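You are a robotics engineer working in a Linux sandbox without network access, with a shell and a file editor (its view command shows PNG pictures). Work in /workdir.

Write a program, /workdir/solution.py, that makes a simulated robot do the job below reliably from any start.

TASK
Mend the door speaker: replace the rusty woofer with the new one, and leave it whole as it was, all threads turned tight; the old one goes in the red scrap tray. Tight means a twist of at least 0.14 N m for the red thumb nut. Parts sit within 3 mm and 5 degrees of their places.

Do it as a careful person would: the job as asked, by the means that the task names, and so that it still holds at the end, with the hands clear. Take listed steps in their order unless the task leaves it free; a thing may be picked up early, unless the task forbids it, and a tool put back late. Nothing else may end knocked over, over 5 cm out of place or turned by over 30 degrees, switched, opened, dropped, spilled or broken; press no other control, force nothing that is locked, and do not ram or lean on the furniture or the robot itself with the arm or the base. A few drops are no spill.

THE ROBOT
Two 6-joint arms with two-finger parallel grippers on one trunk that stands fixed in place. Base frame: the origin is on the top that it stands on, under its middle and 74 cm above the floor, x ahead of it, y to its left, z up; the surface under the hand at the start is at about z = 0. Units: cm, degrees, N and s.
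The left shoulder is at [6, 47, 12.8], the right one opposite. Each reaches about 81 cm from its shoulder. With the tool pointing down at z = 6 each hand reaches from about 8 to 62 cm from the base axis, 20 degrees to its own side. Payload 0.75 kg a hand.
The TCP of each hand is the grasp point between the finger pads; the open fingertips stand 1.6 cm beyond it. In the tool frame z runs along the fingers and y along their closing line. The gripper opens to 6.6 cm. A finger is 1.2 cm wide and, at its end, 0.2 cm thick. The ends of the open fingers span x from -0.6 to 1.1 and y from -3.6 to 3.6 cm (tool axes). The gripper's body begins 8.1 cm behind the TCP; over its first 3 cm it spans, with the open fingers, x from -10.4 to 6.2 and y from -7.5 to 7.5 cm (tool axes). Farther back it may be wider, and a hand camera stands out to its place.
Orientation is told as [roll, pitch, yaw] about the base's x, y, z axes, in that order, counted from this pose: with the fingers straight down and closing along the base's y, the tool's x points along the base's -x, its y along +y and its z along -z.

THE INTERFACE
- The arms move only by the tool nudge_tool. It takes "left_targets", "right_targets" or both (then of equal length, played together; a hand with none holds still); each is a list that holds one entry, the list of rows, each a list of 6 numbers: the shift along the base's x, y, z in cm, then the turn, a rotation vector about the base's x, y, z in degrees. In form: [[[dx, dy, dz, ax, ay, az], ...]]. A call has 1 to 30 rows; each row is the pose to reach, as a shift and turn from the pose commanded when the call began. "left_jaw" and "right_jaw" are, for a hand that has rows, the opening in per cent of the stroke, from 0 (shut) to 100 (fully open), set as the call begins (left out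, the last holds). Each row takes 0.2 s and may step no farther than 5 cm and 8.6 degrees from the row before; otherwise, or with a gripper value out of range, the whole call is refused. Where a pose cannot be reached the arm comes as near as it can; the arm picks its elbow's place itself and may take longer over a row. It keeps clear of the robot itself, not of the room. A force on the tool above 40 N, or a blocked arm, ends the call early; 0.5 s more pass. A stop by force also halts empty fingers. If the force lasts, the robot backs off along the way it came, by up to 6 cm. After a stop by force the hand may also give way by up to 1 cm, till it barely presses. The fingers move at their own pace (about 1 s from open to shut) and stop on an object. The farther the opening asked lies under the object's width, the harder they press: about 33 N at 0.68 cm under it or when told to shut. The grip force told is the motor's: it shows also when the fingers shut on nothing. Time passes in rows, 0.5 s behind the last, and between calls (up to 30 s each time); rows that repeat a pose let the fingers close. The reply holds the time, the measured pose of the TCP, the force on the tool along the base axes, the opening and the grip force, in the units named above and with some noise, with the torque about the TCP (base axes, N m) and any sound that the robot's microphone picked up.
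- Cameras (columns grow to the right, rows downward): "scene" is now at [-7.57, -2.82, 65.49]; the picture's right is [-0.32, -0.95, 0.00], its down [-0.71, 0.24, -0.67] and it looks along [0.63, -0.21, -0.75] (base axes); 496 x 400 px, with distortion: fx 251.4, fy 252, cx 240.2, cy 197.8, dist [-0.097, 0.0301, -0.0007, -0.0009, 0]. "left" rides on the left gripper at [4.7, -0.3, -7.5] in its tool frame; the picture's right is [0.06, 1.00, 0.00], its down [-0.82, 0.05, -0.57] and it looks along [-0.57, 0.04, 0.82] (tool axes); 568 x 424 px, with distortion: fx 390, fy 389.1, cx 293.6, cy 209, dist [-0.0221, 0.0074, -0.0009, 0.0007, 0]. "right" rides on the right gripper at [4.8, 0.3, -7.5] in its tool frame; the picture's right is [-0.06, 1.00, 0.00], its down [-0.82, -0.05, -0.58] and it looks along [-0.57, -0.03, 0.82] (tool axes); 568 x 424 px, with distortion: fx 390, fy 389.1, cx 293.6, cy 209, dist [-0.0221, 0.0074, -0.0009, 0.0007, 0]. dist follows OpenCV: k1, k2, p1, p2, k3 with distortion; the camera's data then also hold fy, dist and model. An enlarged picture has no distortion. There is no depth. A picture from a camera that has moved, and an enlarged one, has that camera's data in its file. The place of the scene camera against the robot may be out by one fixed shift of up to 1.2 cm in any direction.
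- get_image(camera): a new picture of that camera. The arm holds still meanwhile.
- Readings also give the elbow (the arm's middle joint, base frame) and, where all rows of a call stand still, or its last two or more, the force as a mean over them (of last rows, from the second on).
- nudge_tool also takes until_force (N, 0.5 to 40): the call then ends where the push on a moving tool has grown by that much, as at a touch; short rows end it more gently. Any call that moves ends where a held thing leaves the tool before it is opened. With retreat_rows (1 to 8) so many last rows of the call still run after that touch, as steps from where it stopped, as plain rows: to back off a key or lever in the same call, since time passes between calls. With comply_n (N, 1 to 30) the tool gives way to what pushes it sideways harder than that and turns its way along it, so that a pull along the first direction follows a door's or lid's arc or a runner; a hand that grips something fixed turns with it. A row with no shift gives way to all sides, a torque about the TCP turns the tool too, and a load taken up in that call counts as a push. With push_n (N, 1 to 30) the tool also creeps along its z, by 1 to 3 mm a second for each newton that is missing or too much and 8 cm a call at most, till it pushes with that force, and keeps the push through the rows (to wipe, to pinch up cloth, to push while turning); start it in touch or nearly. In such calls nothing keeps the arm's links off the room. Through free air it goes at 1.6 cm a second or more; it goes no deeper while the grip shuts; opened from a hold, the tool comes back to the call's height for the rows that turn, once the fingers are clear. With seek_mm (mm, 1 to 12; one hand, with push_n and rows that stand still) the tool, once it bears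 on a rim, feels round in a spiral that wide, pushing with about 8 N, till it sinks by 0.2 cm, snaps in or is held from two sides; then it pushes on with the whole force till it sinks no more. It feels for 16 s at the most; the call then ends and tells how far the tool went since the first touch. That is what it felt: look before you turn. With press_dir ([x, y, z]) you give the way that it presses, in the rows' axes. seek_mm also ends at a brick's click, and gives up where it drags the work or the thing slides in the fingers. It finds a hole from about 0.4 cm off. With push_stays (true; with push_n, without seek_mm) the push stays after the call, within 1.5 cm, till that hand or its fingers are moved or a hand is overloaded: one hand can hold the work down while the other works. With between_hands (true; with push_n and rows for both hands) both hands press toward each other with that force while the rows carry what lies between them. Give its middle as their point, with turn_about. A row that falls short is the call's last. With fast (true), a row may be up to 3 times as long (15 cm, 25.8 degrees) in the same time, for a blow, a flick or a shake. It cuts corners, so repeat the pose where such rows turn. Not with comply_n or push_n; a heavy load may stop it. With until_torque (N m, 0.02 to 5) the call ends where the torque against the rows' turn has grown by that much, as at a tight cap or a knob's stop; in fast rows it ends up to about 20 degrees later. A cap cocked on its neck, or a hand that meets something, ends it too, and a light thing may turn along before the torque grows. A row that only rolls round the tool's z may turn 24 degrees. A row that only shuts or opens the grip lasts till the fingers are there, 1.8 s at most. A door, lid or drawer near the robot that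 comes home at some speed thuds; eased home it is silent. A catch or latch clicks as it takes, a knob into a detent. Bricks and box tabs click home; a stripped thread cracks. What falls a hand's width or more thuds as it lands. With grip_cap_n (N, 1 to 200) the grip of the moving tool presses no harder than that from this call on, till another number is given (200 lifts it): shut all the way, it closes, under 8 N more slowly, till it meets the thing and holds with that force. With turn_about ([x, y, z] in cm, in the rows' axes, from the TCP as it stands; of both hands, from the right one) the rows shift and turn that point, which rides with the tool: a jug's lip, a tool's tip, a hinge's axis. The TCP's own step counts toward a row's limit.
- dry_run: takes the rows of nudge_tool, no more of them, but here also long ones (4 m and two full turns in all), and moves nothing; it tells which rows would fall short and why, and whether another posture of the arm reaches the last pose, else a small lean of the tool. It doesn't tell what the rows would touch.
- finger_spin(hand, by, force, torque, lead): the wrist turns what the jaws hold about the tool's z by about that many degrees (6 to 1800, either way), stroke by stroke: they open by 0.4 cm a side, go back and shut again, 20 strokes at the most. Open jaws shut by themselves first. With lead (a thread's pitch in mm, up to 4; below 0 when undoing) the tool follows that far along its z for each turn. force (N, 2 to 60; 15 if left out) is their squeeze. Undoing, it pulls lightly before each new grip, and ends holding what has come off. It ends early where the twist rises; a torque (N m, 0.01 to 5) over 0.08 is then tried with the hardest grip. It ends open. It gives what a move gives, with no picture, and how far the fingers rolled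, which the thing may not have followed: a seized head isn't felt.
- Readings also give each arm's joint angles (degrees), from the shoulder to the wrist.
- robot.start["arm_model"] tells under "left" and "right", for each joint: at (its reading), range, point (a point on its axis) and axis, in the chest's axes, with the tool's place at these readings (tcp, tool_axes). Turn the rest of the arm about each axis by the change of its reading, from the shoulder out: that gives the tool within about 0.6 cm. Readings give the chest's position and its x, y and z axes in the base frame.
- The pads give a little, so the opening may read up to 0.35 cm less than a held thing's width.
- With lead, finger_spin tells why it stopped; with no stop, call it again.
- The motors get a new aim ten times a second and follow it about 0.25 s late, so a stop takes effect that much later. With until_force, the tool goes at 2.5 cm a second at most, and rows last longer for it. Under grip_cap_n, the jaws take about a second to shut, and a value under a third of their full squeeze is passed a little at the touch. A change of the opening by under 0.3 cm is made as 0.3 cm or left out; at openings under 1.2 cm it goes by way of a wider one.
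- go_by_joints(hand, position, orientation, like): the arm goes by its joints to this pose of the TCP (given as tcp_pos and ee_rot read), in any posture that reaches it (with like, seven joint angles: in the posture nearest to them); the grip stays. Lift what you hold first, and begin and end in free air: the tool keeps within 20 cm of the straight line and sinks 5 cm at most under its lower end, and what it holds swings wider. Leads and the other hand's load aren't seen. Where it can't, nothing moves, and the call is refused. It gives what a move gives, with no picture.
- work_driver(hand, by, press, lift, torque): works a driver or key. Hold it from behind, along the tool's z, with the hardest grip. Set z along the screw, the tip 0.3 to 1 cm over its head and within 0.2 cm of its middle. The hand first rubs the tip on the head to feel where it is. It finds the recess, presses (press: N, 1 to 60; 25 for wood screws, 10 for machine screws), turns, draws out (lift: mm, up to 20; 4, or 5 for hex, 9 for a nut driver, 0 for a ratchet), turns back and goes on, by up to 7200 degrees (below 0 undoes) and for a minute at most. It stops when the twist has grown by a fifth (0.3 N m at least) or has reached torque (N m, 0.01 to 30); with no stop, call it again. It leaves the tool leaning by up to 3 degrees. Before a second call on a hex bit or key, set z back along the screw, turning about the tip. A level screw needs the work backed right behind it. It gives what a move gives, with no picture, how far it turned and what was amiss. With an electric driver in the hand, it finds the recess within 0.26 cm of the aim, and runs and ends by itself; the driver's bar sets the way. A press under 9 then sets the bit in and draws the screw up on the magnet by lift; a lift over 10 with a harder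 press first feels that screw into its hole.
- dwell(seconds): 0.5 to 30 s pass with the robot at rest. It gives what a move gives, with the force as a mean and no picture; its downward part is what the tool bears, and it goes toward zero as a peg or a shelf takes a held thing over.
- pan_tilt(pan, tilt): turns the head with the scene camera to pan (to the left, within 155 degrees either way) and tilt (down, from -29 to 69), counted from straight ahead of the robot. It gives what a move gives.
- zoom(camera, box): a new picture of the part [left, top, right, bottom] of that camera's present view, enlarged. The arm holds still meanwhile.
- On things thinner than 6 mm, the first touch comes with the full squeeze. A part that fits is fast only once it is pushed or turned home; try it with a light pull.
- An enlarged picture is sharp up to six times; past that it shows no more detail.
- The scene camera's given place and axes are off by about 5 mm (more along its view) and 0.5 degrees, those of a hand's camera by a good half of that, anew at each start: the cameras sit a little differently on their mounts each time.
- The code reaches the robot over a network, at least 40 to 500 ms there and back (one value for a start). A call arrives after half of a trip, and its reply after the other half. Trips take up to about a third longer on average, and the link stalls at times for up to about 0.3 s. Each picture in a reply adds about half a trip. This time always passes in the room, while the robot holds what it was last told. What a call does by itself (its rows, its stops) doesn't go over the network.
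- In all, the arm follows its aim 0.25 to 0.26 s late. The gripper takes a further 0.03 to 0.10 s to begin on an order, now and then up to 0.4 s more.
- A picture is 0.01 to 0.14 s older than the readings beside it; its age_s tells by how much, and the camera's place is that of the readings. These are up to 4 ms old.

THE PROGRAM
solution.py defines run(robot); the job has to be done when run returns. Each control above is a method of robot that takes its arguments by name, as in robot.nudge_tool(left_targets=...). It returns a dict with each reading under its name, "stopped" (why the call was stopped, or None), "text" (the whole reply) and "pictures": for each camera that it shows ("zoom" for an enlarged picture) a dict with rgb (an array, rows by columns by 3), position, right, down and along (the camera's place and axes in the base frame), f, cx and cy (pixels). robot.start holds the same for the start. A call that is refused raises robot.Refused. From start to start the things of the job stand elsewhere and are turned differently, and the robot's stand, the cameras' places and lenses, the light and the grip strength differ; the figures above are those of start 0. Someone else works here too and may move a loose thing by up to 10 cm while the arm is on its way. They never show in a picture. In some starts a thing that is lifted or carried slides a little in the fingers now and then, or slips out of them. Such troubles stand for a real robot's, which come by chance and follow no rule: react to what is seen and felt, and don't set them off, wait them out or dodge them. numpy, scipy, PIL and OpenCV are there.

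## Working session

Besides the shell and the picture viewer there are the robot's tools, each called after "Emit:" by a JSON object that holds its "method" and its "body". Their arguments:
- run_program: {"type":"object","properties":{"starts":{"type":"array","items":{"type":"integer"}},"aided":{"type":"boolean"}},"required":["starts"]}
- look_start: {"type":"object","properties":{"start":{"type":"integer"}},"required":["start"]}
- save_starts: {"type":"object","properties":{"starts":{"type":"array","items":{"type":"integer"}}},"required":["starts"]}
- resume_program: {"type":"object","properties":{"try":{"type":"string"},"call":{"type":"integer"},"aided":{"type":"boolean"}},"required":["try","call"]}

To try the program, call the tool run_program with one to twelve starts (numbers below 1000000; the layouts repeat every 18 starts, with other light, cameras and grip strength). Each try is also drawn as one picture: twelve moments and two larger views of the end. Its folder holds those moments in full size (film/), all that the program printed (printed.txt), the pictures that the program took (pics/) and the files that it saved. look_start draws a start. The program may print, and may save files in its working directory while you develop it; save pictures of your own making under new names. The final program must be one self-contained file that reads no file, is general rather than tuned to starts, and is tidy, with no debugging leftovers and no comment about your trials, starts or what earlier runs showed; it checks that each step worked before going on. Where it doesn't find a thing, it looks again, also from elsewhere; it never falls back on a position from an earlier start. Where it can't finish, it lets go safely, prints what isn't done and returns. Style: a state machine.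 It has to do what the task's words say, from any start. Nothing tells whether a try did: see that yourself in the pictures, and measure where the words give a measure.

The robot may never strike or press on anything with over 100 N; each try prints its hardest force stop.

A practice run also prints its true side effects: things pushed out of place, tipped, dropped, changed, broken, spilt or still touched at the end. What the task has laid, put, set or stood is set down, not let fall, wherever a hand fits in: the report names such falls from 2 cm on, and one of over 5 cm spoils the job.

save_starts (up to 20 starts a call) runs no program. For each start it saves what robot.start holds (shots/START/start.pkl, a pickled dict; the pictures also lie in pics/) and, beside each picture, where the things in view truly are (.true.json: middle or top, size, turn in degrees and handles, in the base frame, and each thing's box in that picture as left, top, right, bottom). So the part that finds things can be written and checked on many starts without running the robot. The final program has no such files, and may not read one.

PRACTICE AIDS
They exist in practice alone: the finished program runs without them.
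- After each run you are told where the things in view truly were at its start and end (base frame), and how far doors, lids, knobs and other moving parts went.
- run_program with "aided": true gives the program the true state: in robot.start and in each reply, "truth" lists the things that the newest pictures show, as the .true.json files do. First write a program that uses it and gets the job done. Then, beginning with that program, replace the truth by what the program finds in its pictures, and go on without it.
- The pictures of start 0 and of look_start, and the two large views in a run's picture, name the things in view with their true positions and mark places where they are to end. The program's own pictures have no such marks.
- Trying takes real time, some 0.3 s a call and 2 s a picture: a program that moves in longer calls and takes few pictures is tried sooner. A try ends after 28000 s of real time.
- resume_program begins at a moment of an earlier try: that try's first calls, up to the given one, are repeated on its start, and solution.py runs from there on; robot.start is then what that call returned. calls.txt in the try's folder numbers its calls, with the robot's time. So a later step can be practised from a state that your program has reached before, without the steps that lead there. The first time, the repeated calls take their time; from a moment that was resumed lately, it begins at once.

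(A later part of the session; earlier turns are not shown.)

Emit:
{"method": "run_program", "body": {"starts": [40,41,42,43,44,45,46,47,48,49,50,51], "aided": true}}

```text
start 40: the program ran to its end; ended at 798 s after 521 calls; force stops 0; side effects: none; picture: runs/032_start40/film.png
truly, at the start (base frame, cm): new woofer middle [29.3, 11.8, 3.6], turned 80.0 degrees; grey splash cover middle [28.8, -14.8, 8.1], turned -90.0 degrees; scrap top [32.8, -39.1, 1.6], turned -90.0 degrees; red scrap tray middle [32.8, -39.1, 2.6], turned -90.0 degrees; green work shorts middle [28.2, 33.1, 3.4], its own corners (two of the hem, then the upper outer ends) [[27.2, 28.5, 0.1], [40.1, 29.4, 0.1], [40.0, 39.8, 0.5], [25.2, 42.4, 0.2]], the middle of its top edge [35.8, 35.1, 0.1], 18% lying open; speaker baffle middle [28.8, -14.8, 3.5], turned -90.0 degrees; green work board middle [30.8, -14.8, 0.6], turned -90.0 degrees; speaker leaflet middle [57.1, -11.4, 13.3], turned -88.0 degrees
truly, at the end (base frame, cm): new woofer middle [28.7, -14.9, 6.7], turned -90.0 degrees; grey splash cover middle [28.7, -15.0, 8.1], turned -90.0 degrees; rusty woofer middle [33.2, -39.2, 4.0], turned -89.0 degrees; scrap top [32.8, -39.1, 1.6], turned -90.0 degrees; green work shorts middle [28.2, 33.1, 3.4], its own corners (two of the hem, then the upper outer ends) [[27.2, 28.5, 0.1], [40.1, 29.4, 0.1], [40.0, 39.8, 0.5], [25.2, 42.4, 0.2]], the middle of its top edge [35.8, 35.1, 0.1], 18% lying open; red scrap tray middle [32.8, -39.1, 2.6], turned -90.0 degrees; speaker baffle middle [28.7, -15.0, 3.5], turned -89.0 degrees; green work board middle [30.8, -14.8, 0.6], turned -90.0 degrees
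Setback in park_cover: injected drop
The speaker is mended.

start 41: the program ran to its end; ended at 600 s after 333 calls; force stops 0; side effects: none; picture: runs/032_start41/film.png
truly, at the start (base frame, cm): new woofer middle [28.2, 11.7, 3.6], turned 76.0 degrees; grey splash cover middle [28.8, -14.8, 8.1], turned -90.0 degrees; scrap top [32.8, -39.1, 1.6], turned -90.0 degrees; red scrap tray middle [32.8, -39.1, 2.6], turned -90.0 degrees; green work shorts middle [28.2, 33.1, 3.4], its own corners (two of the hem, then the upper outer ends) [[27.2, 28.5, 0.1], [40.1, 29.4, 0.1], [40.0, 39.8, 0.5], [25.2, 42.4, 0.2]], the middle of its top edge [35.8, 35.1, 0.1], 18% lying open; speaker baffle middle [28.8, -14.8, 3.5], turned -90.0 degrees; green work board middle [30.8, -14.8, 0.6], turned -90.0 degrees; speaker leaflet middle [57.2, -12.6, 13.3], turned -87.0 degrees
truly, at the end (base frame, cm): new woofer middle [27.6, 5.1, 3.6], turned 77.0 degrees; red thumb nut middle [33.4, -8.2, 5.6], turned 15.0 degrees; red thumb nut middle [24.0, -21.6, 5.6], turned 6.0 degrees; grey splash cover middle [8.8, -23.3, 3.8], turned -90.0 degrees; rusty woofer middle [33.1, -39.2, 4.0], turned -90.0 degrees; scrap top [32.8, -39.1, 1.6], turned -90.0 degrees; green work shorts middle [28.2, 33.1, 3.4], its own corners (two of the hem, then the upper outer ends) [[27.2, 28.5, 0.1], [40.1, 29.4, 0.1], [40.0, 39.8, 0.5], [25.2, 42.4, 0.2]], the middle of its top edge [35.8, 35.1, 0.1], 18% lying open; red scrap tray middle [32.8, -39.1, 2.6], turned -90.0 degrees; speaker baffle middle [28.7, -14.9, 3.5], turned -90.0 degrees; green work board middle [30.8, -14.8, 0.6], turned -90.0 degrees
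Setback in fetch: the new woofer is not where it was
Setback in park_cover: injected drop
Setback in scrap: injected drop
Setback in seat: injected drop
Setback in recover: the right arm cannot reach [27.3  5.3 14.8]
Setback in recover: the right arm cannot reach [27.3  5.4 15.3]
Setback in recover: the right arm cannot reach [27.4  5.5 15.9]
Setback in recover: the right arm cannot reach [27.4  5.6 16.6]
Setback in recover: the right arm cannot reach [27.5  5.7 17.3]
Not done: new woofer on the baffle, right nut tight, left nut tight, cover back on

start 42: the program ran to its end; ended at 1109 s after 618 calls; force stops 0; side effects: none; picture: runs/032_start42/film.png
truly, at the start (base frame, cm): new woofer middle [37.5, 7.2, 3.6], turned 41.0 degrees; grey splash cover middle [33.8, -14.8, 8.1], turned -90.0 degrees; scrap top [37.8, -39.1, 1.6], turned -90.0 degrees; red scrap tray middle [37.8, -39.1, 2.6], turned -90.0 degrees; green work shorts middle [33.2, 33.1, 3.4], its own corners (two of the hem, then the upper outer ends) [[32.2, 28.5, 0.1], [45.1, 29.4, 0.1], [45.0, 39.8, 0.5], [30.2, 42.4, 0.2]], the middle of its top edge [40.8, 35.1, 0.1], 18% lying open; speaker leaflet middle [61.2, -20.2, 13.3], turned -90.0 degrees; speaker baffle middle [33.8, -14.8, 3.5], turned -90.0 degrees; green work board middle [35.8, -14.8, 0.6], turned -90.0 degrees
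truly, at the end (base frame, cm): new woofer middle [33.3, -15.3, 6.7], turned -91.0 degrees; grey splash cover middle [33.2, -15.3, 8.1], turned -91.0 degrees; rusty woofer middle [37.9, -39.3, 4.0], turned -90.0 degrees; scrap top [37.8, -39.1, 1.6], turned -90.0 degrees; green work shorts middle [33.2, 33.1, 3.4], its own corners (two of the hem, then the upper outer ends) [[32.2, 28.5, 0.1], [45.1, 29.4, 0.1], [45.0, 39.8, 0.5], [30.2, 42.4, 0.2]], the middle of its top edge [40.8, 35.1, 0.1], 18% lying open; red scrap tray middle [37.8, -39.1, 2.6], turned -90.0 degrees; speaker baffle middle [33.2, -15.3, 3.5], turned -91.0 degrees; green work board middle [35.8, -14.8, 0.6], turned -90.0 degrees; speaker leaflet middle [61.2, -20.2, 13.3], turned -90.0 degrees
Setback in scrap: injected drop
Setback in seat: injected drop
Setback in close: injected drop
The speaker is mended.

start 43: the program ran to its end; ended at 219 s after 111 calls; force stops 0; side effects: none; picture: runs/032_start43/film.png
truly, at the start (base frame, cm): new woofer middle [36.5, 17.8, 3.6], turned 113.0 degrees; grey splash cover middle [33.8, -9.8, 8.1], turned -90.0 degrees; scrap top [37.8, -34.1, 1.6], turned -90.0 degrees; red scrap tray middle [37.8, -34.1, 2.6], turned -90.0 degrees; speaker baffle middle [33.8, -9.8, 3.5], turned -90.0 degrees; green work board middle [35.8, -9.8, 0.6], turned -90.0 degrees; speaker leaflet middle [61.9, -7.3, 13.3], turned -91.0 degrees; green work shorts middle [33.2, 38.1, 3.4], its own corners (two of the hem, then the upper outer ends) [[32.2, 33.5, 0.1], [45.1, 34.4, 0.1], [45.0, 44.8, 0.5], [30.2, 47.4, 0.2]], the middle of its top edge [40.8, 40.1, 0.1], 18% lying open
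truly, at the end (base frame, cm): new woofer middle [14.5, 2.6, 2.4], turned 90.0 degrees; red thumb nut middle [33.8, -3.1, 5.8], turned -90.0 degrees; red thumb nut middle [33.7, -16.7, 5.8], turned -90.0 degrees; grey splash cover middle [18.3, -19.6, 5.8], turned -63.0 degrees; rusty woofer middle [33.7, -9.9, 6.7], turned -90.0 degrees; scrap top [37.8, -34.1, 1.6], turned -90.0 degrees; green work shorts middle [33.2, 38.1, 3.4], its own corners (two of the hem, then the upper outer ends) [[32.2, 33.5, 0.1], [45.1, 34.4, 0.1], [45.0, 44.8, 0.5], [30.2, 47.4, 0.2]], the middle of its top edge [40.8, 40.1, 0.1], 18% lying open; red scrap tray middle [37.8, -34.1, 2.6], turned -90.0 degrees; speaker baffle middle [33.7, -9.9, 3.5], turned -90.0 degrees; green work board middle [35.8, -9.8, 0.6], turned -90.0 degrees
Setback in park_cover: injected drop
Setback in park_cover: stopped in row 15 (right hand): the arm was blocked (upper arm on something outside); the commanded pose is now the measured one
Setback in park_cover: stopped in row 15 (right hand): the arm was blocked (upper arm on something outside); the commanded pose is now the measured one
Setback in park_cover: stopped in row 15 (right hand): the arm was blocked (upper arm on something outside); the commanded pose is now the measured one
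Setback in park_cover: stopped in row 16 (right hand): the arm was blocked (upper arm on something outside); the commanded pose is now the measured one
Not done: rusty woofer in the tray, new woofer on the baffle, right nut tight, left nut tight, cover back on

start 44: the program ran to its end; ended at 999 s after 686 calls; force stops 0; side effects: none; picture: runs/032_start44/film.png
truly, at the start (base frame, cm): new woofer middle [31.6, 10.1, 3.6], turned 19.0 degrees; grey splash cover middle [33.8, -9.8, 8.1], turned -90.0 degrees; scrap top [37.8, -34.1, 1.6], turned -90.0 degrees; speaker baffle middle [33.8, -9.8, 3.5], turned -90.0 degrees; red scrap tray middle [37.8, -34.1, 2.6], turned -90.0 degrees; green work board middle [35.8, -9.8, 0.6], turned -90.0 degrees; speaker leaflet middle [62.6, -8.6, 13.3], turned -88.0 degrees; green work shorts middle [33.2, 38.1, 3.4], its own corners (two of the hem, then the upper outer ends) [[32.2, 33.5, 0.1], [45.1, 34.4, 0.1], [45.0, 44.9, 0.5], [30.2, 47.4, 0.2]], the middle of its top edge [40.8, 40.1, 0.1], 18% lying open
truly, at the end (base frame, cm): new woofer middle [33.7, -10.1, 6.7], turned -89.0 degrees; grey splash cover middle [33.6, -10.1, 8.1], turned -89.0 degrees; rusty woofer middle [38.0, -34.2, 4.0], turned -74.0 degrees; scrap top [37.8, -34.1, 1.6], turned -90.0 degrees; green work shorts middle [33.2, 38.1, 3.4], its own corners (two of the hem, then the upper outer ends) [[32.2, 33.5, 0.1], [45.1, 34.4, 0.1], [45.0, 44.9, 0.5], [30.2, 47.4, 0.2]], the middle of its top edge [40.8, 40.1, 0.1], 18% lying open; red scrap tray middle [37.8, -34.1, 2.6], turned -90.0 degrees; speaker baffle middle [33.6, -10.1, 3.5], turned -89.0 degrees; green work board middle [35.8, -9.8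, 0.6], turned -90.0 degrees
Setback in scrap: injected drop
Setback in seat: injected drop
Setback in close: injected drop
The speaker is mended.

start 45: the program ran to its end; ended at 183 s after 81 calls; force stops 0; side effects: none; picture: runs/032_start45/film.png
truly, at the start (base frame, cm): new woofer middle [38.4, 10.8, 3.6], turned 36.0 degrees; grey splash cover middle [33.8, -14.8, 8.1], turned -90.0 degrees; scrap top [37.8, -39.1, 1.6], turned -90.0 degrees; green work shorts middle [33.2, 33.1, 3.4], its own corners (two of the hem, then the upper outer ends) [[32.2, 28.5, 0.1], [45.1, 29.4, 0.1], [45.0, 39.8, 0.5], [30.2, 42.4, 0.2]], the middle of its top edge [40.8, 35.1, 0.1], 18% lying open; red scrap tray middle [37.8, -39.1, 2.6], turned -90.0 degrees; speaker baffle middle [33.8, -14.8, 3.5], turned -90.0 degrees; green work board middle [35.8, -14.8, 0.6], turned -90.0 degrees
truly, at the end (base frame, cm): new woofer middle [38.4, 10.8, 3.6], turned 36.0 degrees; grey splash cover middle [33.8, -14.8, 8.1], turned -90.0 degrees; scrap top [37.8, -39.1, 1.6], turned -90.0 degrees; green work shorts middle [33.2, 33.1, 3.4], its own corners (two of the hem, then the upper outer ends) [[32.2, 28.5, 0.1], [45.1, 29.4, 0.1], [45.0, 39.8, 0.5], [30.2, 42.4, 0.2]], the middle of its top edge [40.8, 35.1, 0.1], 18% lying open; red scrap tray middle [37.8, -39.1, 2.6], turned -90.0 degrees; speaker baffle middle [33.8, -14.8, 3.5], turned -90.0 degrees; green work board middle [35.8, -14.8, 0.6], turned -90.0 degrees
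Setback in fetch: the new woofer is not where it was
Setback in fetch: the new woofer is not where it was
Setback in fetch: the new woofer is not where it was
Setback in fetch: the new woofer is not where it was
Setback in fetch: the new woofer is not where it was
Not done: rusty woofer in the tray, new woofer on the baffle, right nut tight, left nut tight, cover back on

start 46: the program ran to its end; ended at 864 s after 557 calls; force stops 0; side effects: none; picture: runs/032_start46/film.png
truly, at the start (base frame, cm): new woofer middle [39.4, 12.3, 3.6], turned 81.0 degrees; grey splash cover middle [33.8, -14.8, 8.1], turned -90.0 degrees; scrap top [37.8, -39.1, 1.6], turned -90.0 degrees; red scrap tray middle [37.8, -39.1, 2.6], turned -90.0 degrees; green work shorts middle [33.2, 33.1, 3.4], its own corners (two of the hem, then the upper outer ends) [[32.2, 28.5, 0.1], [45.1, 29.4, 0.1], [45.0, 39.8, 0.5], [30.2, 42.4, 0.2]], the middle of its top edge [40.8, 35.1, 0.1], 18% lying open; speaker baffle middle [33.8, -14.8, 3.5], turned -90.0 degrees; green work board middle [35.8, -14.8, 0.6], turned -90.0 degrees; speaker leaflet middle [62.3, -9.7, 13.3], turned -88.0 degrees
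truly, at the end (base frame, cm): new woofer middle [33.3, -15.1, 6.7], turned -88.0 degrees; grey splash cover middle [33.3, -15.2, 8.1], turned -88.0 degrees; rusty woofer middle [38.2, -39.1, 4.0], turned -90.0 degrees; scrap top [37.9, -39.1, 1.6], turned -90.0 degrees; green work shorts middle [33.2, 33.1, 3.4], its own corners (two of the hem, then the upper outer ends) [[32.2, 28.5, 0.1], [45.1, 29.4, 0.1], [45.0, 39.8, 0.5], [30.2, 42.4, 0.2]], the middle of its top edge [40.8, 35.1, 0.1], 18% lying open; red scrap tray middle [37.9, -39.1, 2.6], turned -90.0 degrees; speaker baffle middle [33.3, -15.2, 3.5], turned -88.0 degrees; green work board middle [35.8, -14.8, 0.6], turned -90.0 degrees
Setback in seat: injected drop
The speaker is mended.

start 47: the program ran to its end; ended at 1006 s after 598 calls; force stops 0; side effects: none; picture: runs/032_start47/film.png
truly, at the start (base frame, cm): new woofer middle [35.4, 10.4, 3.6], turned -63.0 degrees; grey splash cover middle [33.8, -14.8, 8.1], turned -90.0 degrees; scrap top [37.8, -39.1, 1.6], turned -90.0 degrees; red scrap tray middle [37.8, -39.1, 2.6], turned -90.0 degrees; speaker baffle middle [33.8, -14.8, 3.5], turned -90.0 degrees; green work board middle [35.8, -14.8, 0.6], turned -90.0 degrees; speaker leaflet middle [62.6, -16.6, 13.3], turned -89.0 degrees; green work shorts middle [33.2, 33.1, 3.4], its own corners (two of the hem, then the upper outer ends) [[32.2, 28.5, 0.1], [45.1, 29.4, 0.1], [45.0, 39.9, 0.5], [30.2, 42.4, 0.2]], the middle of its top edge [40.8, 35.1, 0.1], 18% lying open
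truly, at the end (base frame, cm): new woofer middle [33.6, -15.1, 6.7], turned -90.0 degrees; grey splash cover middle [33.5, -15.1, 8.1], turned -90.0 degrees; rusty woofer middle [38.2, -39.3, 4.0], turned -91.0 degrees; scrap top [37.9, -39.1, 1.6], turned -90.0 degrees; green work shorts middle [33.2, 33.1, 3.4], its own corners (two of the hem, then the upper outer ends) [[32.2, 28.5, 0.1], [45.1, 29.4, 0.1], [45.0, 39.9, 0.5], [30.2, 42.4, 0.2]], the middle of its top edge [40.8, 35.1, 0.1], 18% lying open; red scrap tray middle [37.9, -39.1, 2.6], turned -90.0 degrees; speaker baffle middle [33.5, -15.1, 3.5], turned -90.0 degrees; green work board middle [35.8, -14.8, 0.6], turned -90.0 degrees
Setback in scrap: injected drop
Setback in seat: injected drop
Setback in close: injected drop
The speaker is mended.

start 48: the program ran to its end; ended at 1040 s after 598 calls; force stops 0; side effects: none; picture: runs/032_start48/film.png
truly, at the start (base frame, cm): new woofer middle [33.4, 6.0, 3.6], turned 26.0 degrees; grey splash cover middle [28.8, -14.8, 8.1], turned -90.0 degrees; scrap top [32.8, -39.1, 1.6], turned -90.0 degrees; green work shorts middle [28.2, 33.1, 3.4], its own corners (two of the hem, then the upper outer ends) [[27.2, 28.5, 0.1], [40.1, 29.4, 0.1], [40.0, 39.9, 0.5], [25.2, 42.4, 0.2]], the middle of its top edge [35.8, 35.1, 0.1], 18% lying open; red scrap tray middle [32.8, -39.1, 2.6], turned -90.0 degrees; speaker baffle middle [28.8, -14.8, 3.5], turned -90.0 degrees; green work board middle [30.8, -14.8, 0.6], turned -90.0 degrees; speaker leaflet middle [56.8, -14.9, 13.3], turned -90.0 degrees
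truly, at the end (base frame, cm): new woofer middle [28.5, -15.4, 6.7], turned -92.0 degrees; grey splash cover middle [28.5, -15.5, 8.1], turned -91.0 degrees; rusty woofer middle [33.7, -39.2, 4.0], turned -91.0 degrees; scrap top [32.9, -39.1, 1.6], turned -90.0 degrees; green work shorts middle [28.2, 33.1, 3.4], its own corners (two of the hem, then the upper outer ends) [[27.2, 28.5, 0.1], [40.1, 29.4, 0.1], [40.0, 39.9, 0.5], [25.2, 42.4, 0.2]], the middle of its top edge [35.8, 35.1, 0.1], 18% lying open; red scrap tray middle [32.9, -39.1, 2.6], turned -90.0 degrees; speaker baffle middle [28.5, -15.5, 3.5], turned -91.0 degrees; green work board middle [30.8, -14.8, 0.6], turned -90.0 degrees; speaker leaflet middle [56.8, -14.9, 13.3], turned -90.0 degrees
Setback in fetch: injected drop
Setback in scrap: injected drop
Setback in close: stopped in row 5 (right hand): the held thing left the tool; the commanded pose is now the measured one
The speaker is mended.

start 49: the program ran to its end; ended at 941 s after 554 calls; force stops 0; side effects: none; picture: runs/032_start49/film.png
truly, at the start (base frame, cm): new woofer middle [37.7, 13.9, 3.6], turned -150.0 degrees; grey splash cover middle [33.8, -9.8, 8.1], turned -90.0 degrees; scrap top [37.8, -34.1, 1.6], turned -90.0 degrees; red scrap tray middle [37.8, -34.1, 2.6], turned -90.0 degrees; speaker baffle middle [33.8, -9.8, 3.5], turned -90.0 degrees; green work board middle [35.8, -9.8, 0.6], turned -90.0 degrees; speaker leaflet middle [62.4, -13.2, 13.3], turned -91.0 degrees; green work shorts middle [33.2, 38.1, 3.4], its own corners (two of the hem, then the upper outer ends) [[32.2, 33.5, 0.1], [45.1, 34.4, 0.1], [45.0, 44.9, 0.5], [30.2, 47.4, 0.2]], the middle of its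 top edge [40.8, 40.1, 0.1], 18% lying open
truly, at the end (base frame, cm): new woofer middle [33.7, -10.0, 6.7], turned -90.0 degrees; grey splash cover middle [33.7, -9.9, 8.1], turned -90.0 degrees; rusty woofer middle [37.9, -34.2, 4.0], turned -90.0 degrees; scrap top [37.8, -34.1, 1.6], turned -90.0 degrees; green work shorts middle [33.2, 38.1, 3.4], its own corners (two of the hem, then the upper outer ends) [[32.2, 33.5, 0.1], [45.1, 34.4, 0.1], [45.0, 44.9, 0.5], [30.2, 47.4, 0.2]], the middle of its top edge [40.8, 40.1, 0.1], 18% lying open; red scrap tray middle [37.8, -34.1, 2.6], turned -90.0 degrees; speaker baffle middle [33.7, -9.9, 3.5], turned -90.0 degrees; green work board middle [35.8, -9.8, 0.6], turned -90.0 degrees
Setback in park_cover: injected drop
Setback in seat: injected drop
Setback in close: the cover is not where it was
Setback in close: injected drop
The speaker is mended.

start 50: the program ran to its end; ended at 991 s after 610 calls; force stops 0; side effects: none; picture: runs/032_start50/film.png
truly, at the start (base frame, cm): new woofer middle [36.2, 12.5, 3.6], turned -171.0 degrees; grey splash cover middle [28.8, -14.8, 8.1], turned -90.0 degrees; scrap top [32.8, -39.1, 1.6], turned -90.0 degrees; red scrap tray middle [32.8, -39.1, 2.6], turned -90.0 degrees; green work shorts middle [28.2, 33.1, 3.4], its own corners (two of the hem, then the upper outer ends) [[27.2, 28.5, 0.1], [40.1, 29.4, 0.1], [40.0, 39.9, 0.5], [25.2, 42.4, 0.2]], the middle of its top edge [35.8, 35.1, 0.1], 18% lying open; speaker baffle middle [28.8, -14.8, 3.5], turned -90.0 degrees; green work board middle [30.8, -14.8, 0.6], turned -90.0 degrees
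truly, at the end (base frame, cm): new woofer middle [28.5, -15.4, 6.7], turned -91.0 degrees; grey splash cover middle [28.5, -15.4, 8.1], turned -91.0 degrees; rusty woofer middle [33.5, -39.1, 4.0], turned -91.0 degrees; scrap top [32.9, -39.1, 1.6], turned -90.0 degrees; green work shorts middle [28.2, 33.1, 3.4], its own corners (two of the hem, then the upper outer ends) [[27.2, 28.5, 0.1], [40.1, 29.4, 0.1], [40.0, 39.9, 0.5], [25.2, 42.4, 0.2]], the middle of its top edge [35.8, 35.1, 0.1], 18% lying open; red scrap tray middle [32.9, -39.1, 2.6], turned -90.0 degrees; speaker baffle middle [28.5, -15.4, 3.5], turned -91.0 degrees; green work board middle [30.8, -14.8, 0.6], turned -90.0 degrees
Setback in park_cover: injected drop
Setback in scrap: injected drop
Setback in seat: injected drop
Setback in close: the cover is not where it was
The speaker is mended.

start 51: the program ran to its end; ended at 933 s after 570 calls; force stops 0; side effects: none; picture: runs/032_start51/film.png
truly, at the start (base frame, cm): new woofer middle [35.6, 6.3, 3.6], turned -150.0 degrees; grey splash cover middle [28.8, -14.8, 8.1], turned -90.0 degrees; scrap top [32.8, -39.1, 1.6], turned -90.0 degrees; green work shorts middle [28.2, 33.1, 3.4], its own corners (two of the hem, then the upper outer ends) [[27.2, 28.5, 0.1], [40.1, 29.4, 0.1], [40.0, 39.9, 0.5], [25.2, 42.4, 0.2]], the middle of its top edge [35.8, 35.1, 0.1], 18% lying open; red scrap tray middle [32.8, -39.1, 2.6], turned -90.0 degrees; speaker baffle middle [28.8, -14.8, 3.5], turned -90.0 degrees; green work board middle [30.8, -14.8, 0.6], turned -90.0 degrees; speaker leaflet middle [57.4, -14.4, 13.3], turned -88.0 degrees
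truly, at the end (base frame, cm): new woofer middle [28.5, -15.0, 6.7], turned -91.0 degrees; grey splash cover middle [28.5, -15.1, 8.1], turned -91.0 degrees; rusty woofer middle [33.3, -39.4, 4.0], turned -94.0 degrees; scrap top [32.9, -39.0, 1.6], turned -90.0 degrees; green work shorts middle [28.2, 33.1, 3.4], its own corners (two of the hem, then the upper outer ends) [[27.2, 28.5, 0.1], [40.1, 29.4, 0.1], [40.0, 39.9, 0.5], [25.2, 42.4, 0.2]], the middle of its top edge [35.8, 35.1, 0.1], 18% lying open; red scrap tray middle [32.9, -39.0, 2.6], turned -90.0 degrees; speaker baffle middle [28.5, -15.1, 3.5], turned -91.0 degrees; green work board middle [30.8, -14.8, 0.6], turned -90.0 degrees
Setback in scrap: injected drop
Setback in close: injected drop
The speaker is mended.
```

```bash
cd /workdir; ls; wc -l src/*; ls runs | tail -15
```

```text
dev
pics
runs
shots
solution.py
src
src_029
src_030
start0
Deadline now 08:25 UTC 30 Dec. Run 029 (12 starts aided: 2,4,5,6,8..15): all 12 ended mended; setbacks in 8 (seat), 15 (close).
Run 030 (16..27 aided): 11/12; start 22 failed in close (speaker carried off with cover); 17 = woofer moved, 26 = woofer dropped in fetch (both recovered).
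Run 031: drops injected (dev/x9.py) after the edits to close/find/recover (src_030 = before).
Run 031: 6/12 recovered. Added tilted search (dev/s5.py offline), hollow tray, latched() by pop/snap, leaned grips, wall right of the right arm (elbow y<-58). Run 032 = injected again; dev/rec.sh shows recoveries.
   77 src/a_geometry.py
  133 src/b_shapes.py
  154 src/c_vision.py
  208 src/d_arm.py
  248 src/e_belief.py
  382 src/f_job.py
  293 src/g_job.py
 1495 total
031_start37
031_start38
031_start39
032_start40
032_start41
032_start42
032_start43
032_start44
032_start45
032_start46
032_start47
032_start48
032_start49
032_start50
032_start51
```

```bash
cd /workdir; cat src/a_geometry.py src/b_shapes.py
```

```text
"""Mend the door speaker.

Cover off, thumb nuts off, rusty woofer into the tray, new woofer onto the studs,
nuts on and tight, cover back on.  The parts are found by laying edge models over the
pictures; one Kalman filter holds their poses together with the errors of the cameras
and of the arms' joints.  Lengths are in cm, angles in degrees.
"""
from collections import Counter, namedtuple
from contextlib import suppress

import cv2
import numpy as np
from numpy.linalg import inv, norm, solve
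from scipy.spatial import ConvexHull
from scipy.spatial.transform import Rotation


# ---------------------------------------------------------------- poses

def turn(vector):
    return cv2.Rodrigues(np.radians(np.array(vector, float)))[0]


def turn_of(R):
    return Rotation.from_matrix(R).as_rotvec(degrees=True)


def frame(position=(0, 0, 0), R=np.eye(3)):
    T = np.eye(4)
    T[:3, :3], T[:3, 3] = R, position
    return T


def flat(x, y, z, yaw=0):
    return frame((x, y, z), turn((0, 0, yaw)))


def aimed(start, end):
    return frame(start, Rotation.align_vectors([end - start], [(0, 0, 1)])[0].as_matrix())


def yaw_of(T):
    return np.degrees(np.arctan2(T[1, 0], T[0, 0]))


def tilt_of(T):
    return np.degrees(np.arccos(np.clip(T[2, 2], -1, 1)))


def raised(T, height):
    return flat(0, 0, height) @ T


def twist(change):
    return frame(change[:3], turn(change[3:]))


def gap(goal, T):
    """Shift and turn from T to goal, along the axes that both are given in."""
    return np.r_[goal[:3, 3] - T[:3, 3], turn_of(goal[:3, :3] @ T[:3, :3].T)]


def put(T, points):
    return np.asarray(points) @ T[:3, :3].T + T[:3, 3]


def unit(v):
    return v / np.maximum(norm(v, axis=-1, keepdims=True), 1e-9)


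def adjoint(T):
    """Carries a small shift and turn from the frame T into the frame that T is given in."""
    R = T[:3, :3]
    return np.block([[R, np.radians(np.cross(T[:3, 3], R.T).T)], [0 * R, R]])


DOWN = frame(R=np.diag([-1.0, 1.0, -1.0]))


# ---------------------------------------------------------------- shapes

def box(length, width, x=0, y=0):
    return np.array([[1, -1], [1, 1], [-1, 1], [-1, -1]]) * (length / 2, width / 2) + (x, y)


def disc(radius, x=0, y=0, n=40):
    t = np.arange(n) * 2 * np.pi / n
    return np.c_[np.cos(t), np.sin(t)] * radius * (1 + (np.pi / n) ** 2 / 3) + (x, y)


# How the tone changes on crossing an edge outwards: weights on the steps in
# brightness and in redness, and on their sizes where the sign is unknown.
PLAIN = (0, 0, 0, 0)
DARK = (1.3, 0, 0, 0)
SHADE = (-2, 0, 0, 0)
FOLD = (0, 0, 3, 2)
SPOT = (3, 0, 0, 0)
WOOD = (-0.7, -1.7, 0, 0)
RED = (0, -2, 0, 0)
KNOB = (0, -2.5, 0.6, 0)
BRASS = (0.5, 0, 1.2, 2)
RUBBER = (0.7, 1.8, 0, 0)
GREY = (0, 0, 0.5, 3.5)
COOL = (0, 2.2, 0, 0)
STEEL = (0.8, 0, 0.3, 3.5)
RUST = (0.5, 0, 0.7, 2.5)
RUSTY_CAP = (-0.5, 0, 0.7, 2.5)
HOLE = (0, 0, 1.5, 3)


class Solid:
    """A convex prism or frustum, with sample points along the edges that can be seen."""

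    def __init__(self, low, z0, z1, outline=PLAIN, crease=PLAIN, high=None, spacing=0.3, hollow=False):
        A = np.c_[low, np.full(len(low), z0)]
        B = np.c_[low if high is None else high, np.full(len(low), z1)]
        side, up = unit(np.cross(np.roll(A, -1, 0) - A, B - A)), np.array([0, 0, 1.0])
        self.corners = np.vstack([A, B])
        self.normals = np.vstack([side, up, -up])
        self.levels = np.r_[(side * A).sum(1), z0 if hollow else z1, -z0]
        rows = []
        for i in range(len(A) if any(outline + crease) else 0):
            j = (i + 1) % len(A)
            for a, b, one, other, inner in ((B[i], B[j], up, side[i], crease),
                                            (A[i], A[j], -up, side[i], PLAIN),
                                            (A[i], B[i], side[i - 1], side[i], PLAIN)):
                n = round(norm(b - a) / spacing + 0.3)
                rows += [np.r_[a + (k + 0.5) / n * (b - a), unit(b - a), one, other, outline, inner]
                         for k in range(n)]
        self.samples = np.array(rows).reshape(-1, 20)

    def hides(self, eye, points):
        rate = (points - eye) @ self.normals.T
        t = (self.levels - 0.03 - self.normals @ eye) / np.where(rate == 0, 1e-9, rate)
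        return np.where(rate < 0, t, 0).max(1).clip(0) < np.where(rate >= 0, t, 1).min(1).clip(None, 1)


BOTH = (1, -1)
STUD = 6.8                # from the baffle's middle
BAFFLE_TOP = 3.1
STUD_TOP = 4.5
LIP = 0.65                # the rim on the baffle that the cover goes over
FLANGE = 0.3
PITCH = 0.08
THREAD = 0.5              # how far a nut climbs before it is free
BOARD_TOP = 1.2
TRAY_FLOOR = 0.4
FINGERTIP = 1.6           # beyond the TCP


def woofer(flange, cap):
    return [Solid(disc(5.9, n=72), 0, FLANGE, flange),
            Solid(disc(5.0, n=20), FLANGE, 2.95, high=disc(2.2, n=20)),
            Solid(disc(2.75), 3.25, 4.7), cap,
            *(Solid(disc(0.95, k * STUD, n=24), 0, FLANGE, flange, spacing=0.14) for k in BOTH),
            *(Solid(box(0.8, 1.2, k * 5.9), -0.05, FLANGE + 0.05) for k in BOTH),
            *(Solid(disc(0.31, k * STUD, n=12), 0.299, 0.301, HOLE, spacing=0.15) for k in BOTH)]


def finger(k):
    blade = Solid(box(3.21, 1.546, 0.072, k * 1.159), -2.4, FINGERTIP, DARK,
                  high=box(1.0, 0.167, 0.383, k * 0.083), spacing=0.1)
    x, z = blade.samples[:, 0], blade.samples[:, 2]
    blade.samples = blade.samples[(z > -1) | ((x < 0) & (z > -2.39))]
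    return [blade]


def finger_hull(k):
    return [Solid(box(3.6, 2.4, 0.05, k * 1.0), -2.4, 1.7, high=box(1.25, 0.45, 0.38, k * 0.1)),
            Solid(box(5.2, 6, 0.2, k * 2.85), -8, -2.3, high=box(3.7, 6, 0, k * 2.85))]


NUT = [Solid(disc(1.093, n=32), 1.445, 2.353, KNOB, spacing=0.2),
       Solid(disc(1.006, n=32), 2.2, 2.487, KNOB, FOLD, spacing=0.2),
       Solid(disc(0.615, n=16), 0, 1.6, BRASS, spacing=0.2),
       Solid(disc(0.286, n=12), 2.486, 2.488, SPOT, spacing=0.15)]
SHAPES = {
    'board': [Solid(box(69.8, 27.8), BOARD_TOP - 0.02, BOARD_TOP, COOL, spacing=0.6)],
    'tray': [Solid(box(18.55, 18.55), 0, 2.62, RED, high=box(19, 19), spacing=0.5, hollow=True)]
            + [Solid(box(18.5, 0.4, 0, k * 9.05), 0, 2.6) for k in BOTH]
            + [Solid(box(0.4, 18.5, k * 9.05), 0, 2.6) for k in BOTH],
    'baffle': [Solid(box(21, 16), 1.5, BAFFLE_TOP, WOOD, SHADE)]
              + [Solid(box(2.4, 16, k * 9.3), 0, 1.5) for k in BOTH]
              + [Solid(disc(0.2, k * STUD, n=12), BAFFLE_TOP, STUD_TOP) for k in BOTH]
              + [Solid(box(17.43, 0.25, 0, k * 6.465), BAFFLE_TOP, BAFFLE_TOP + LIP, RUBBER) for k in BOTH]
              + [Solid(box(0.25, 13.18, k * 8.59), BAFFLE_TOP, BAFFLE_TOP + LIP, RUBBER) for k in BOTH],
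    'cover': [Solid(box(18.12, 13.9), 0, 5.8, GREY, SHADE), Solid(box(5.88, 1.33), 5.8, 7.47, DARK)],
    'rusty woofer': woofer(RUST, Solid(disc(2.58), 4.78, 4.8, RUSTY_CAP)),
    'new woofer': woofer(STEEL, Solid(disc(1.97), 4.83, 4.85, RUBBER, spacing=0.15)),
    'right nut': NUT,
    'left nut': NUT,
}
SMALL = ('rusty woofer', 'new woofer', 'right nut', 'left nut')
CORNERS = {name: np.vstack([solid.corners for solid in shape]) for name, shape in SHAPES.items()}
SIZES = {name: np.abs(corners[:, :2]).max() for name, corners in CORNERS.items()}
FINGERS = {k: finger(k) for k in BOTH}
FINGER_HULLS = {k: finger_hull(k) for k in BOTH}
WRIST_HULL = [Solid(box(12, 15), -24, -8.1)]
LINK_HULL = [Solid(disc(4.5, n=8), -4, 34)]


def rim(points):
    """The corners of the points' outline, seen from above."""
    return points[ConvexHull(points[:, :2]).vertices, :2]


def outside(outline, points):
    """How far the points lie outside a convex outline; negative inside."""
    sides = ConvexHull(outline).equations
    return (points[..., :2] @ sides[:, :2].T + sides[:, 2]).max(-1)
```

```bash
cd /workdir; cat src/c_vision.py
```

```text
# ---------------------------------------------------------------- pictures

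def tone(rgb):
    level = np.log(rgb + 8.0)
    return np.stack([level.mean(-1), level[..., 0] - level[..., 1]], -1)


def likeness(change, step):
    """How well a change of tone across an edge matches the expected one; 1 is a clear edge."""
    return (np.concatenate([change, np.abs(change)], -1) * step).sum(-1).clip(0, 1)


def hidden(parts, points):
    out = np.zeros(len(points), bool)
    for shape, T in parts:
        back = inv(T)
        local = put(back, points)
        for solid in shape:
            out |= solid.hides(back[:3, 3], local)
    return out


RANDOM = np.random.default_rng(0)
Fit = namedtuple('Fit', 'change weight pull hits seen share')


class View:
    """One picture. Parts are given to it as (shape, pose in the camera)."""

    def __init__(self, camera, picture):
        self.camera = camera
        self.rgb = picture['rgb'].astype(np.float32)
        self.soft = cv2.GaussianBlur(self.rgb, (0, 0), 0.7)
        self.tones = {}
        self.size = np.array(self.rgb.shape[1::-1])
        axes = np.c_[picture['right'], picture['down'], picture['along']]
        self.told = frame(picture['position'], Rotation.from_matrix(axes).as_matrix())
        self.focal = np.array([picture['f'], picture.get('fy', picture['f'])])
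        self.centre = np.array([picture['cx'], picture['cy']])
        self.distortion = picture.get('dist', np.zeros(5))

    def pixel(self, points):
        depth = np.maximum(points[..., 2], 0.1)
        x, y = points[..., 0] / depth, points[..., 1] / depth
        k1, k2, p1, p2, _ = self.distortion
        r = np.minimum(x * x + y * y, 2.5)
        gain = 1 + k1 * r + k2 * r * r
        return self.centre + self.focal * np.stack([x * gain + 2 * p1 * x * y + p2 * (r + 2 * x * x),
                                                    y * gain + p1 * (r + 2 * y * y) + 2 * p2 * x * y], -1)

    def shows(self, points):
        uv = self.pixel(points)
        return (points[..., 2] > 2) & (uv > 3).all(-1) & (uv < self.size - 4).all(-1)

    @staticmethod
    def sample(image, uv):
        uv = uv.astype(np.float32)
        return cv2.remap(image, uv[..., 0], uv[..., 1], cv2.INTER_LINEAR, borderMode=cv2.BORDER_REPLICATE)

    def edges(self, parts, others):
        """Visible edge points of the parts, their outward normals in the picture, and their steps."""
        rows = []
        for shape, T in parts:
            S = np.vstack([solid.samples for solid in shape])
            axes = (S[:, 3:12].reshape(-1, 3) @ T[:3, :3].T).reshape(-1, 9)
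            rows.append(np.c_[put(T, S[:, :3]), axes, S[:, 12:]])
        points, along, one, other, outer, inner = np.split(np.vstack(rows), [3, 6, 9, 12, 16], 1)
        sight = unit(points)
        a, b = (one * sight).sum(1, keepdims=True), (other * sight).sum(1, keepdims=True)
        outline = (a < 0) != (b < 0)
        step = outer * outline + inner * ((a < -0.08) & (b < -0.08))
        out = np.cross(sight, along)
        out *= np.sign((out * (other + one * outline)).sum(1, keepdims=True))
        keep = np.flatnonzero(step.any(1) & self.shows(points))
        keep = keep[~hidden(parts + others, points[keep])]
        points, uv = points[keep], self.pixel(points[keep])
        normal = unit(self.pixel(points + 0.01 * along[keep]) - uv)[:, ::-1] * (1, -1)
        normal *= np.sign((normal * (self.pixel(points + 0.01 * out[keep]) - uv)).sum(1, keepdims=True))
        return points, normal, step[keep]

    def seek(self, points, normal, step, reach):
        """The likeliest edges along each normal: their offsets in pixels, and how good they are."""
        offsets = np.arange(-int(reach) - 3, int(reach) + 4.0)
        line = self.pixel(points)[:, None] + offsets[:, None] * normal[:, None]
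        aside = 1.2 * normal[:, None, ::-1] * (1, -1)
        line = sum(self.sample(self.soft, line + k * aside) for k in (-1, 0, 1)) / 3
        tones = tone(line)
        good = likeness(tones[:, 5:-1] - tones[:, 1:-5], step[:, None])
        slope = norm(line[:, 3:-1] - line[:, 1:-3], axis=2)
        a, b, c = slope[:, :-2], slope[:, 1:-1], slope[:, 2:]
        good *= (b >= a) & (b > c) & (good > 0.25)
        peak = offsets[3:-3] + np.clip(0.5 * (a - c) / np.minimum(a - 2 * b + c, -1e-6), -0.5, 0.5)
        best = np.argsort(-good * np.exp(-0.3 * (peak / reach) ** 2), axis=1)[:, :4]
        return np.take_along_axis(peak, best, 1), np.take_along_axis(good, best, 1)

    def fit(self, parts, others, cov):
        """The change of the first part's pose, with prior cov, that lays all parts on their edges."""
        lead, prior = parts[0][1], inv(cov + 1e-6 * np.eye(6))
        change, reach, last = np.zeros(6), None, 0
        while last < 2:
            pose = lead @ twist(change)
            points, normal, step = self.edges([(s, pose @ inv(lead) @ T) for s, T in parts], others)
            if len(points) < 12:
                return Fit(change, np.zeros((6, 6)), np.zeros(6), 0, len(points), 0)
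            local, uv = put(inv(pose), points), self.pixel(points)
            J = np.stack([((self.pixel(put(pose @ twist(e), local)) - uv) * normal).sum(1)
                          for e in 1e-3 * np.eye(6)], 1) / 1e-3
            reach = np.clip(reach / 2.4 if reach else 3 * np.sqrt((J @ cov * J).sum(1).mean()), 3, 70)
            last += reach == 3
            offsets, good = self.seek(points, normal, step, reach)
            more = hunt(J, offsets, good, change, prior, reach) if reach > 5 else np.zeros(6)
            for scale in (2.5, 1.8, 1.3, 1.0, 0.8, 0.7):
                miss = (J @ more)[:, None] - offsets
                trust = 0.3 * good / (1 + (miss / scale) ** 2) ** 2
                miss, trust = miss[np.arange(len(J)), trust.argmax(1)], trust.max(1)
                weight = J.T @ (J * trust[:, None])
                pull = weight @ (change + more) - J.T @ (trust * miss)
                more = solve(weight + prior, pull) - change
            change = change + more
        hits = int(((np.abs(miss) < 1.2) & (trust > 0)).sum())
        return Fit(change, weight, pull, hits, len(J), hits / len(J))

    def sweep(self, parts, shifts, spacing):
        """How much of the parts' outline shows, blurred, under each of the shifts."""
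        points, normal, step = (a[::len(a) // 90 + 1] for a in self.edges(parts, []))
        if len(points) < 12:
            return np.zeros(len(shifts))
        blur = max(0.8, round(0.35 * spacing * self.focal[0] / points[:, 2].mean(), 1))
        if blur not in self.tones:
            self.tones[blur] = tone(cv2.GaussianBlur(self.rgb, (0, 0), blur))
        tones = self.tones[blur]
        moved = points + shifts[:, None]
        uv = self.pixel(moved)
        change = self.sample(tones, uv + 1.8 * blur * normal) - self.sample(tones, uv - 1.8 * blur * normal)
        shown = self.shows(moved)
        return (likeness(change, step) * shown).sum(1) / np.maximum(shown.sum(1), 0.7 * len(points))


def hunt(J, offsets, good, change, prior, reach):
    """Random search, narrowing by steps, for the further change that lays most points on an edge."""
    some = RANDOM.permutation(len(J))[:250]
    J, offsets, good = (a[some].astype(np.float32) for a in (J, offsets, good))
    cov, centre = inv(prior + J.T @ J / len(J) / (reach / 2) ** 2), np.zeros(6)
    for width in np.geomspace(max(2, reach / 6), 1.3, 12, dtype=np.float32):
        tries = centre + RANDOM.standard_normal((300, 6)) @ np.linalg.cholesky(cov).T
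        tries[0] = centre
        miss = (tries.astype(np.float32) @ J.T)[:, None] - offsets.T
        score = (good.T / (1 + (miss / width) ** 2)).max(1).mean(1)
        score -= 0.002 * ((tries + change) @ prior * (tries + change)).sum(1)
        top = tries[np.argsort(-score)[:25]]
        cov, centre = 0.3 * cov + 0.7 * (top - centre).T @ (top - centre) / 25, top[:12].mean(0)
    return centre
```

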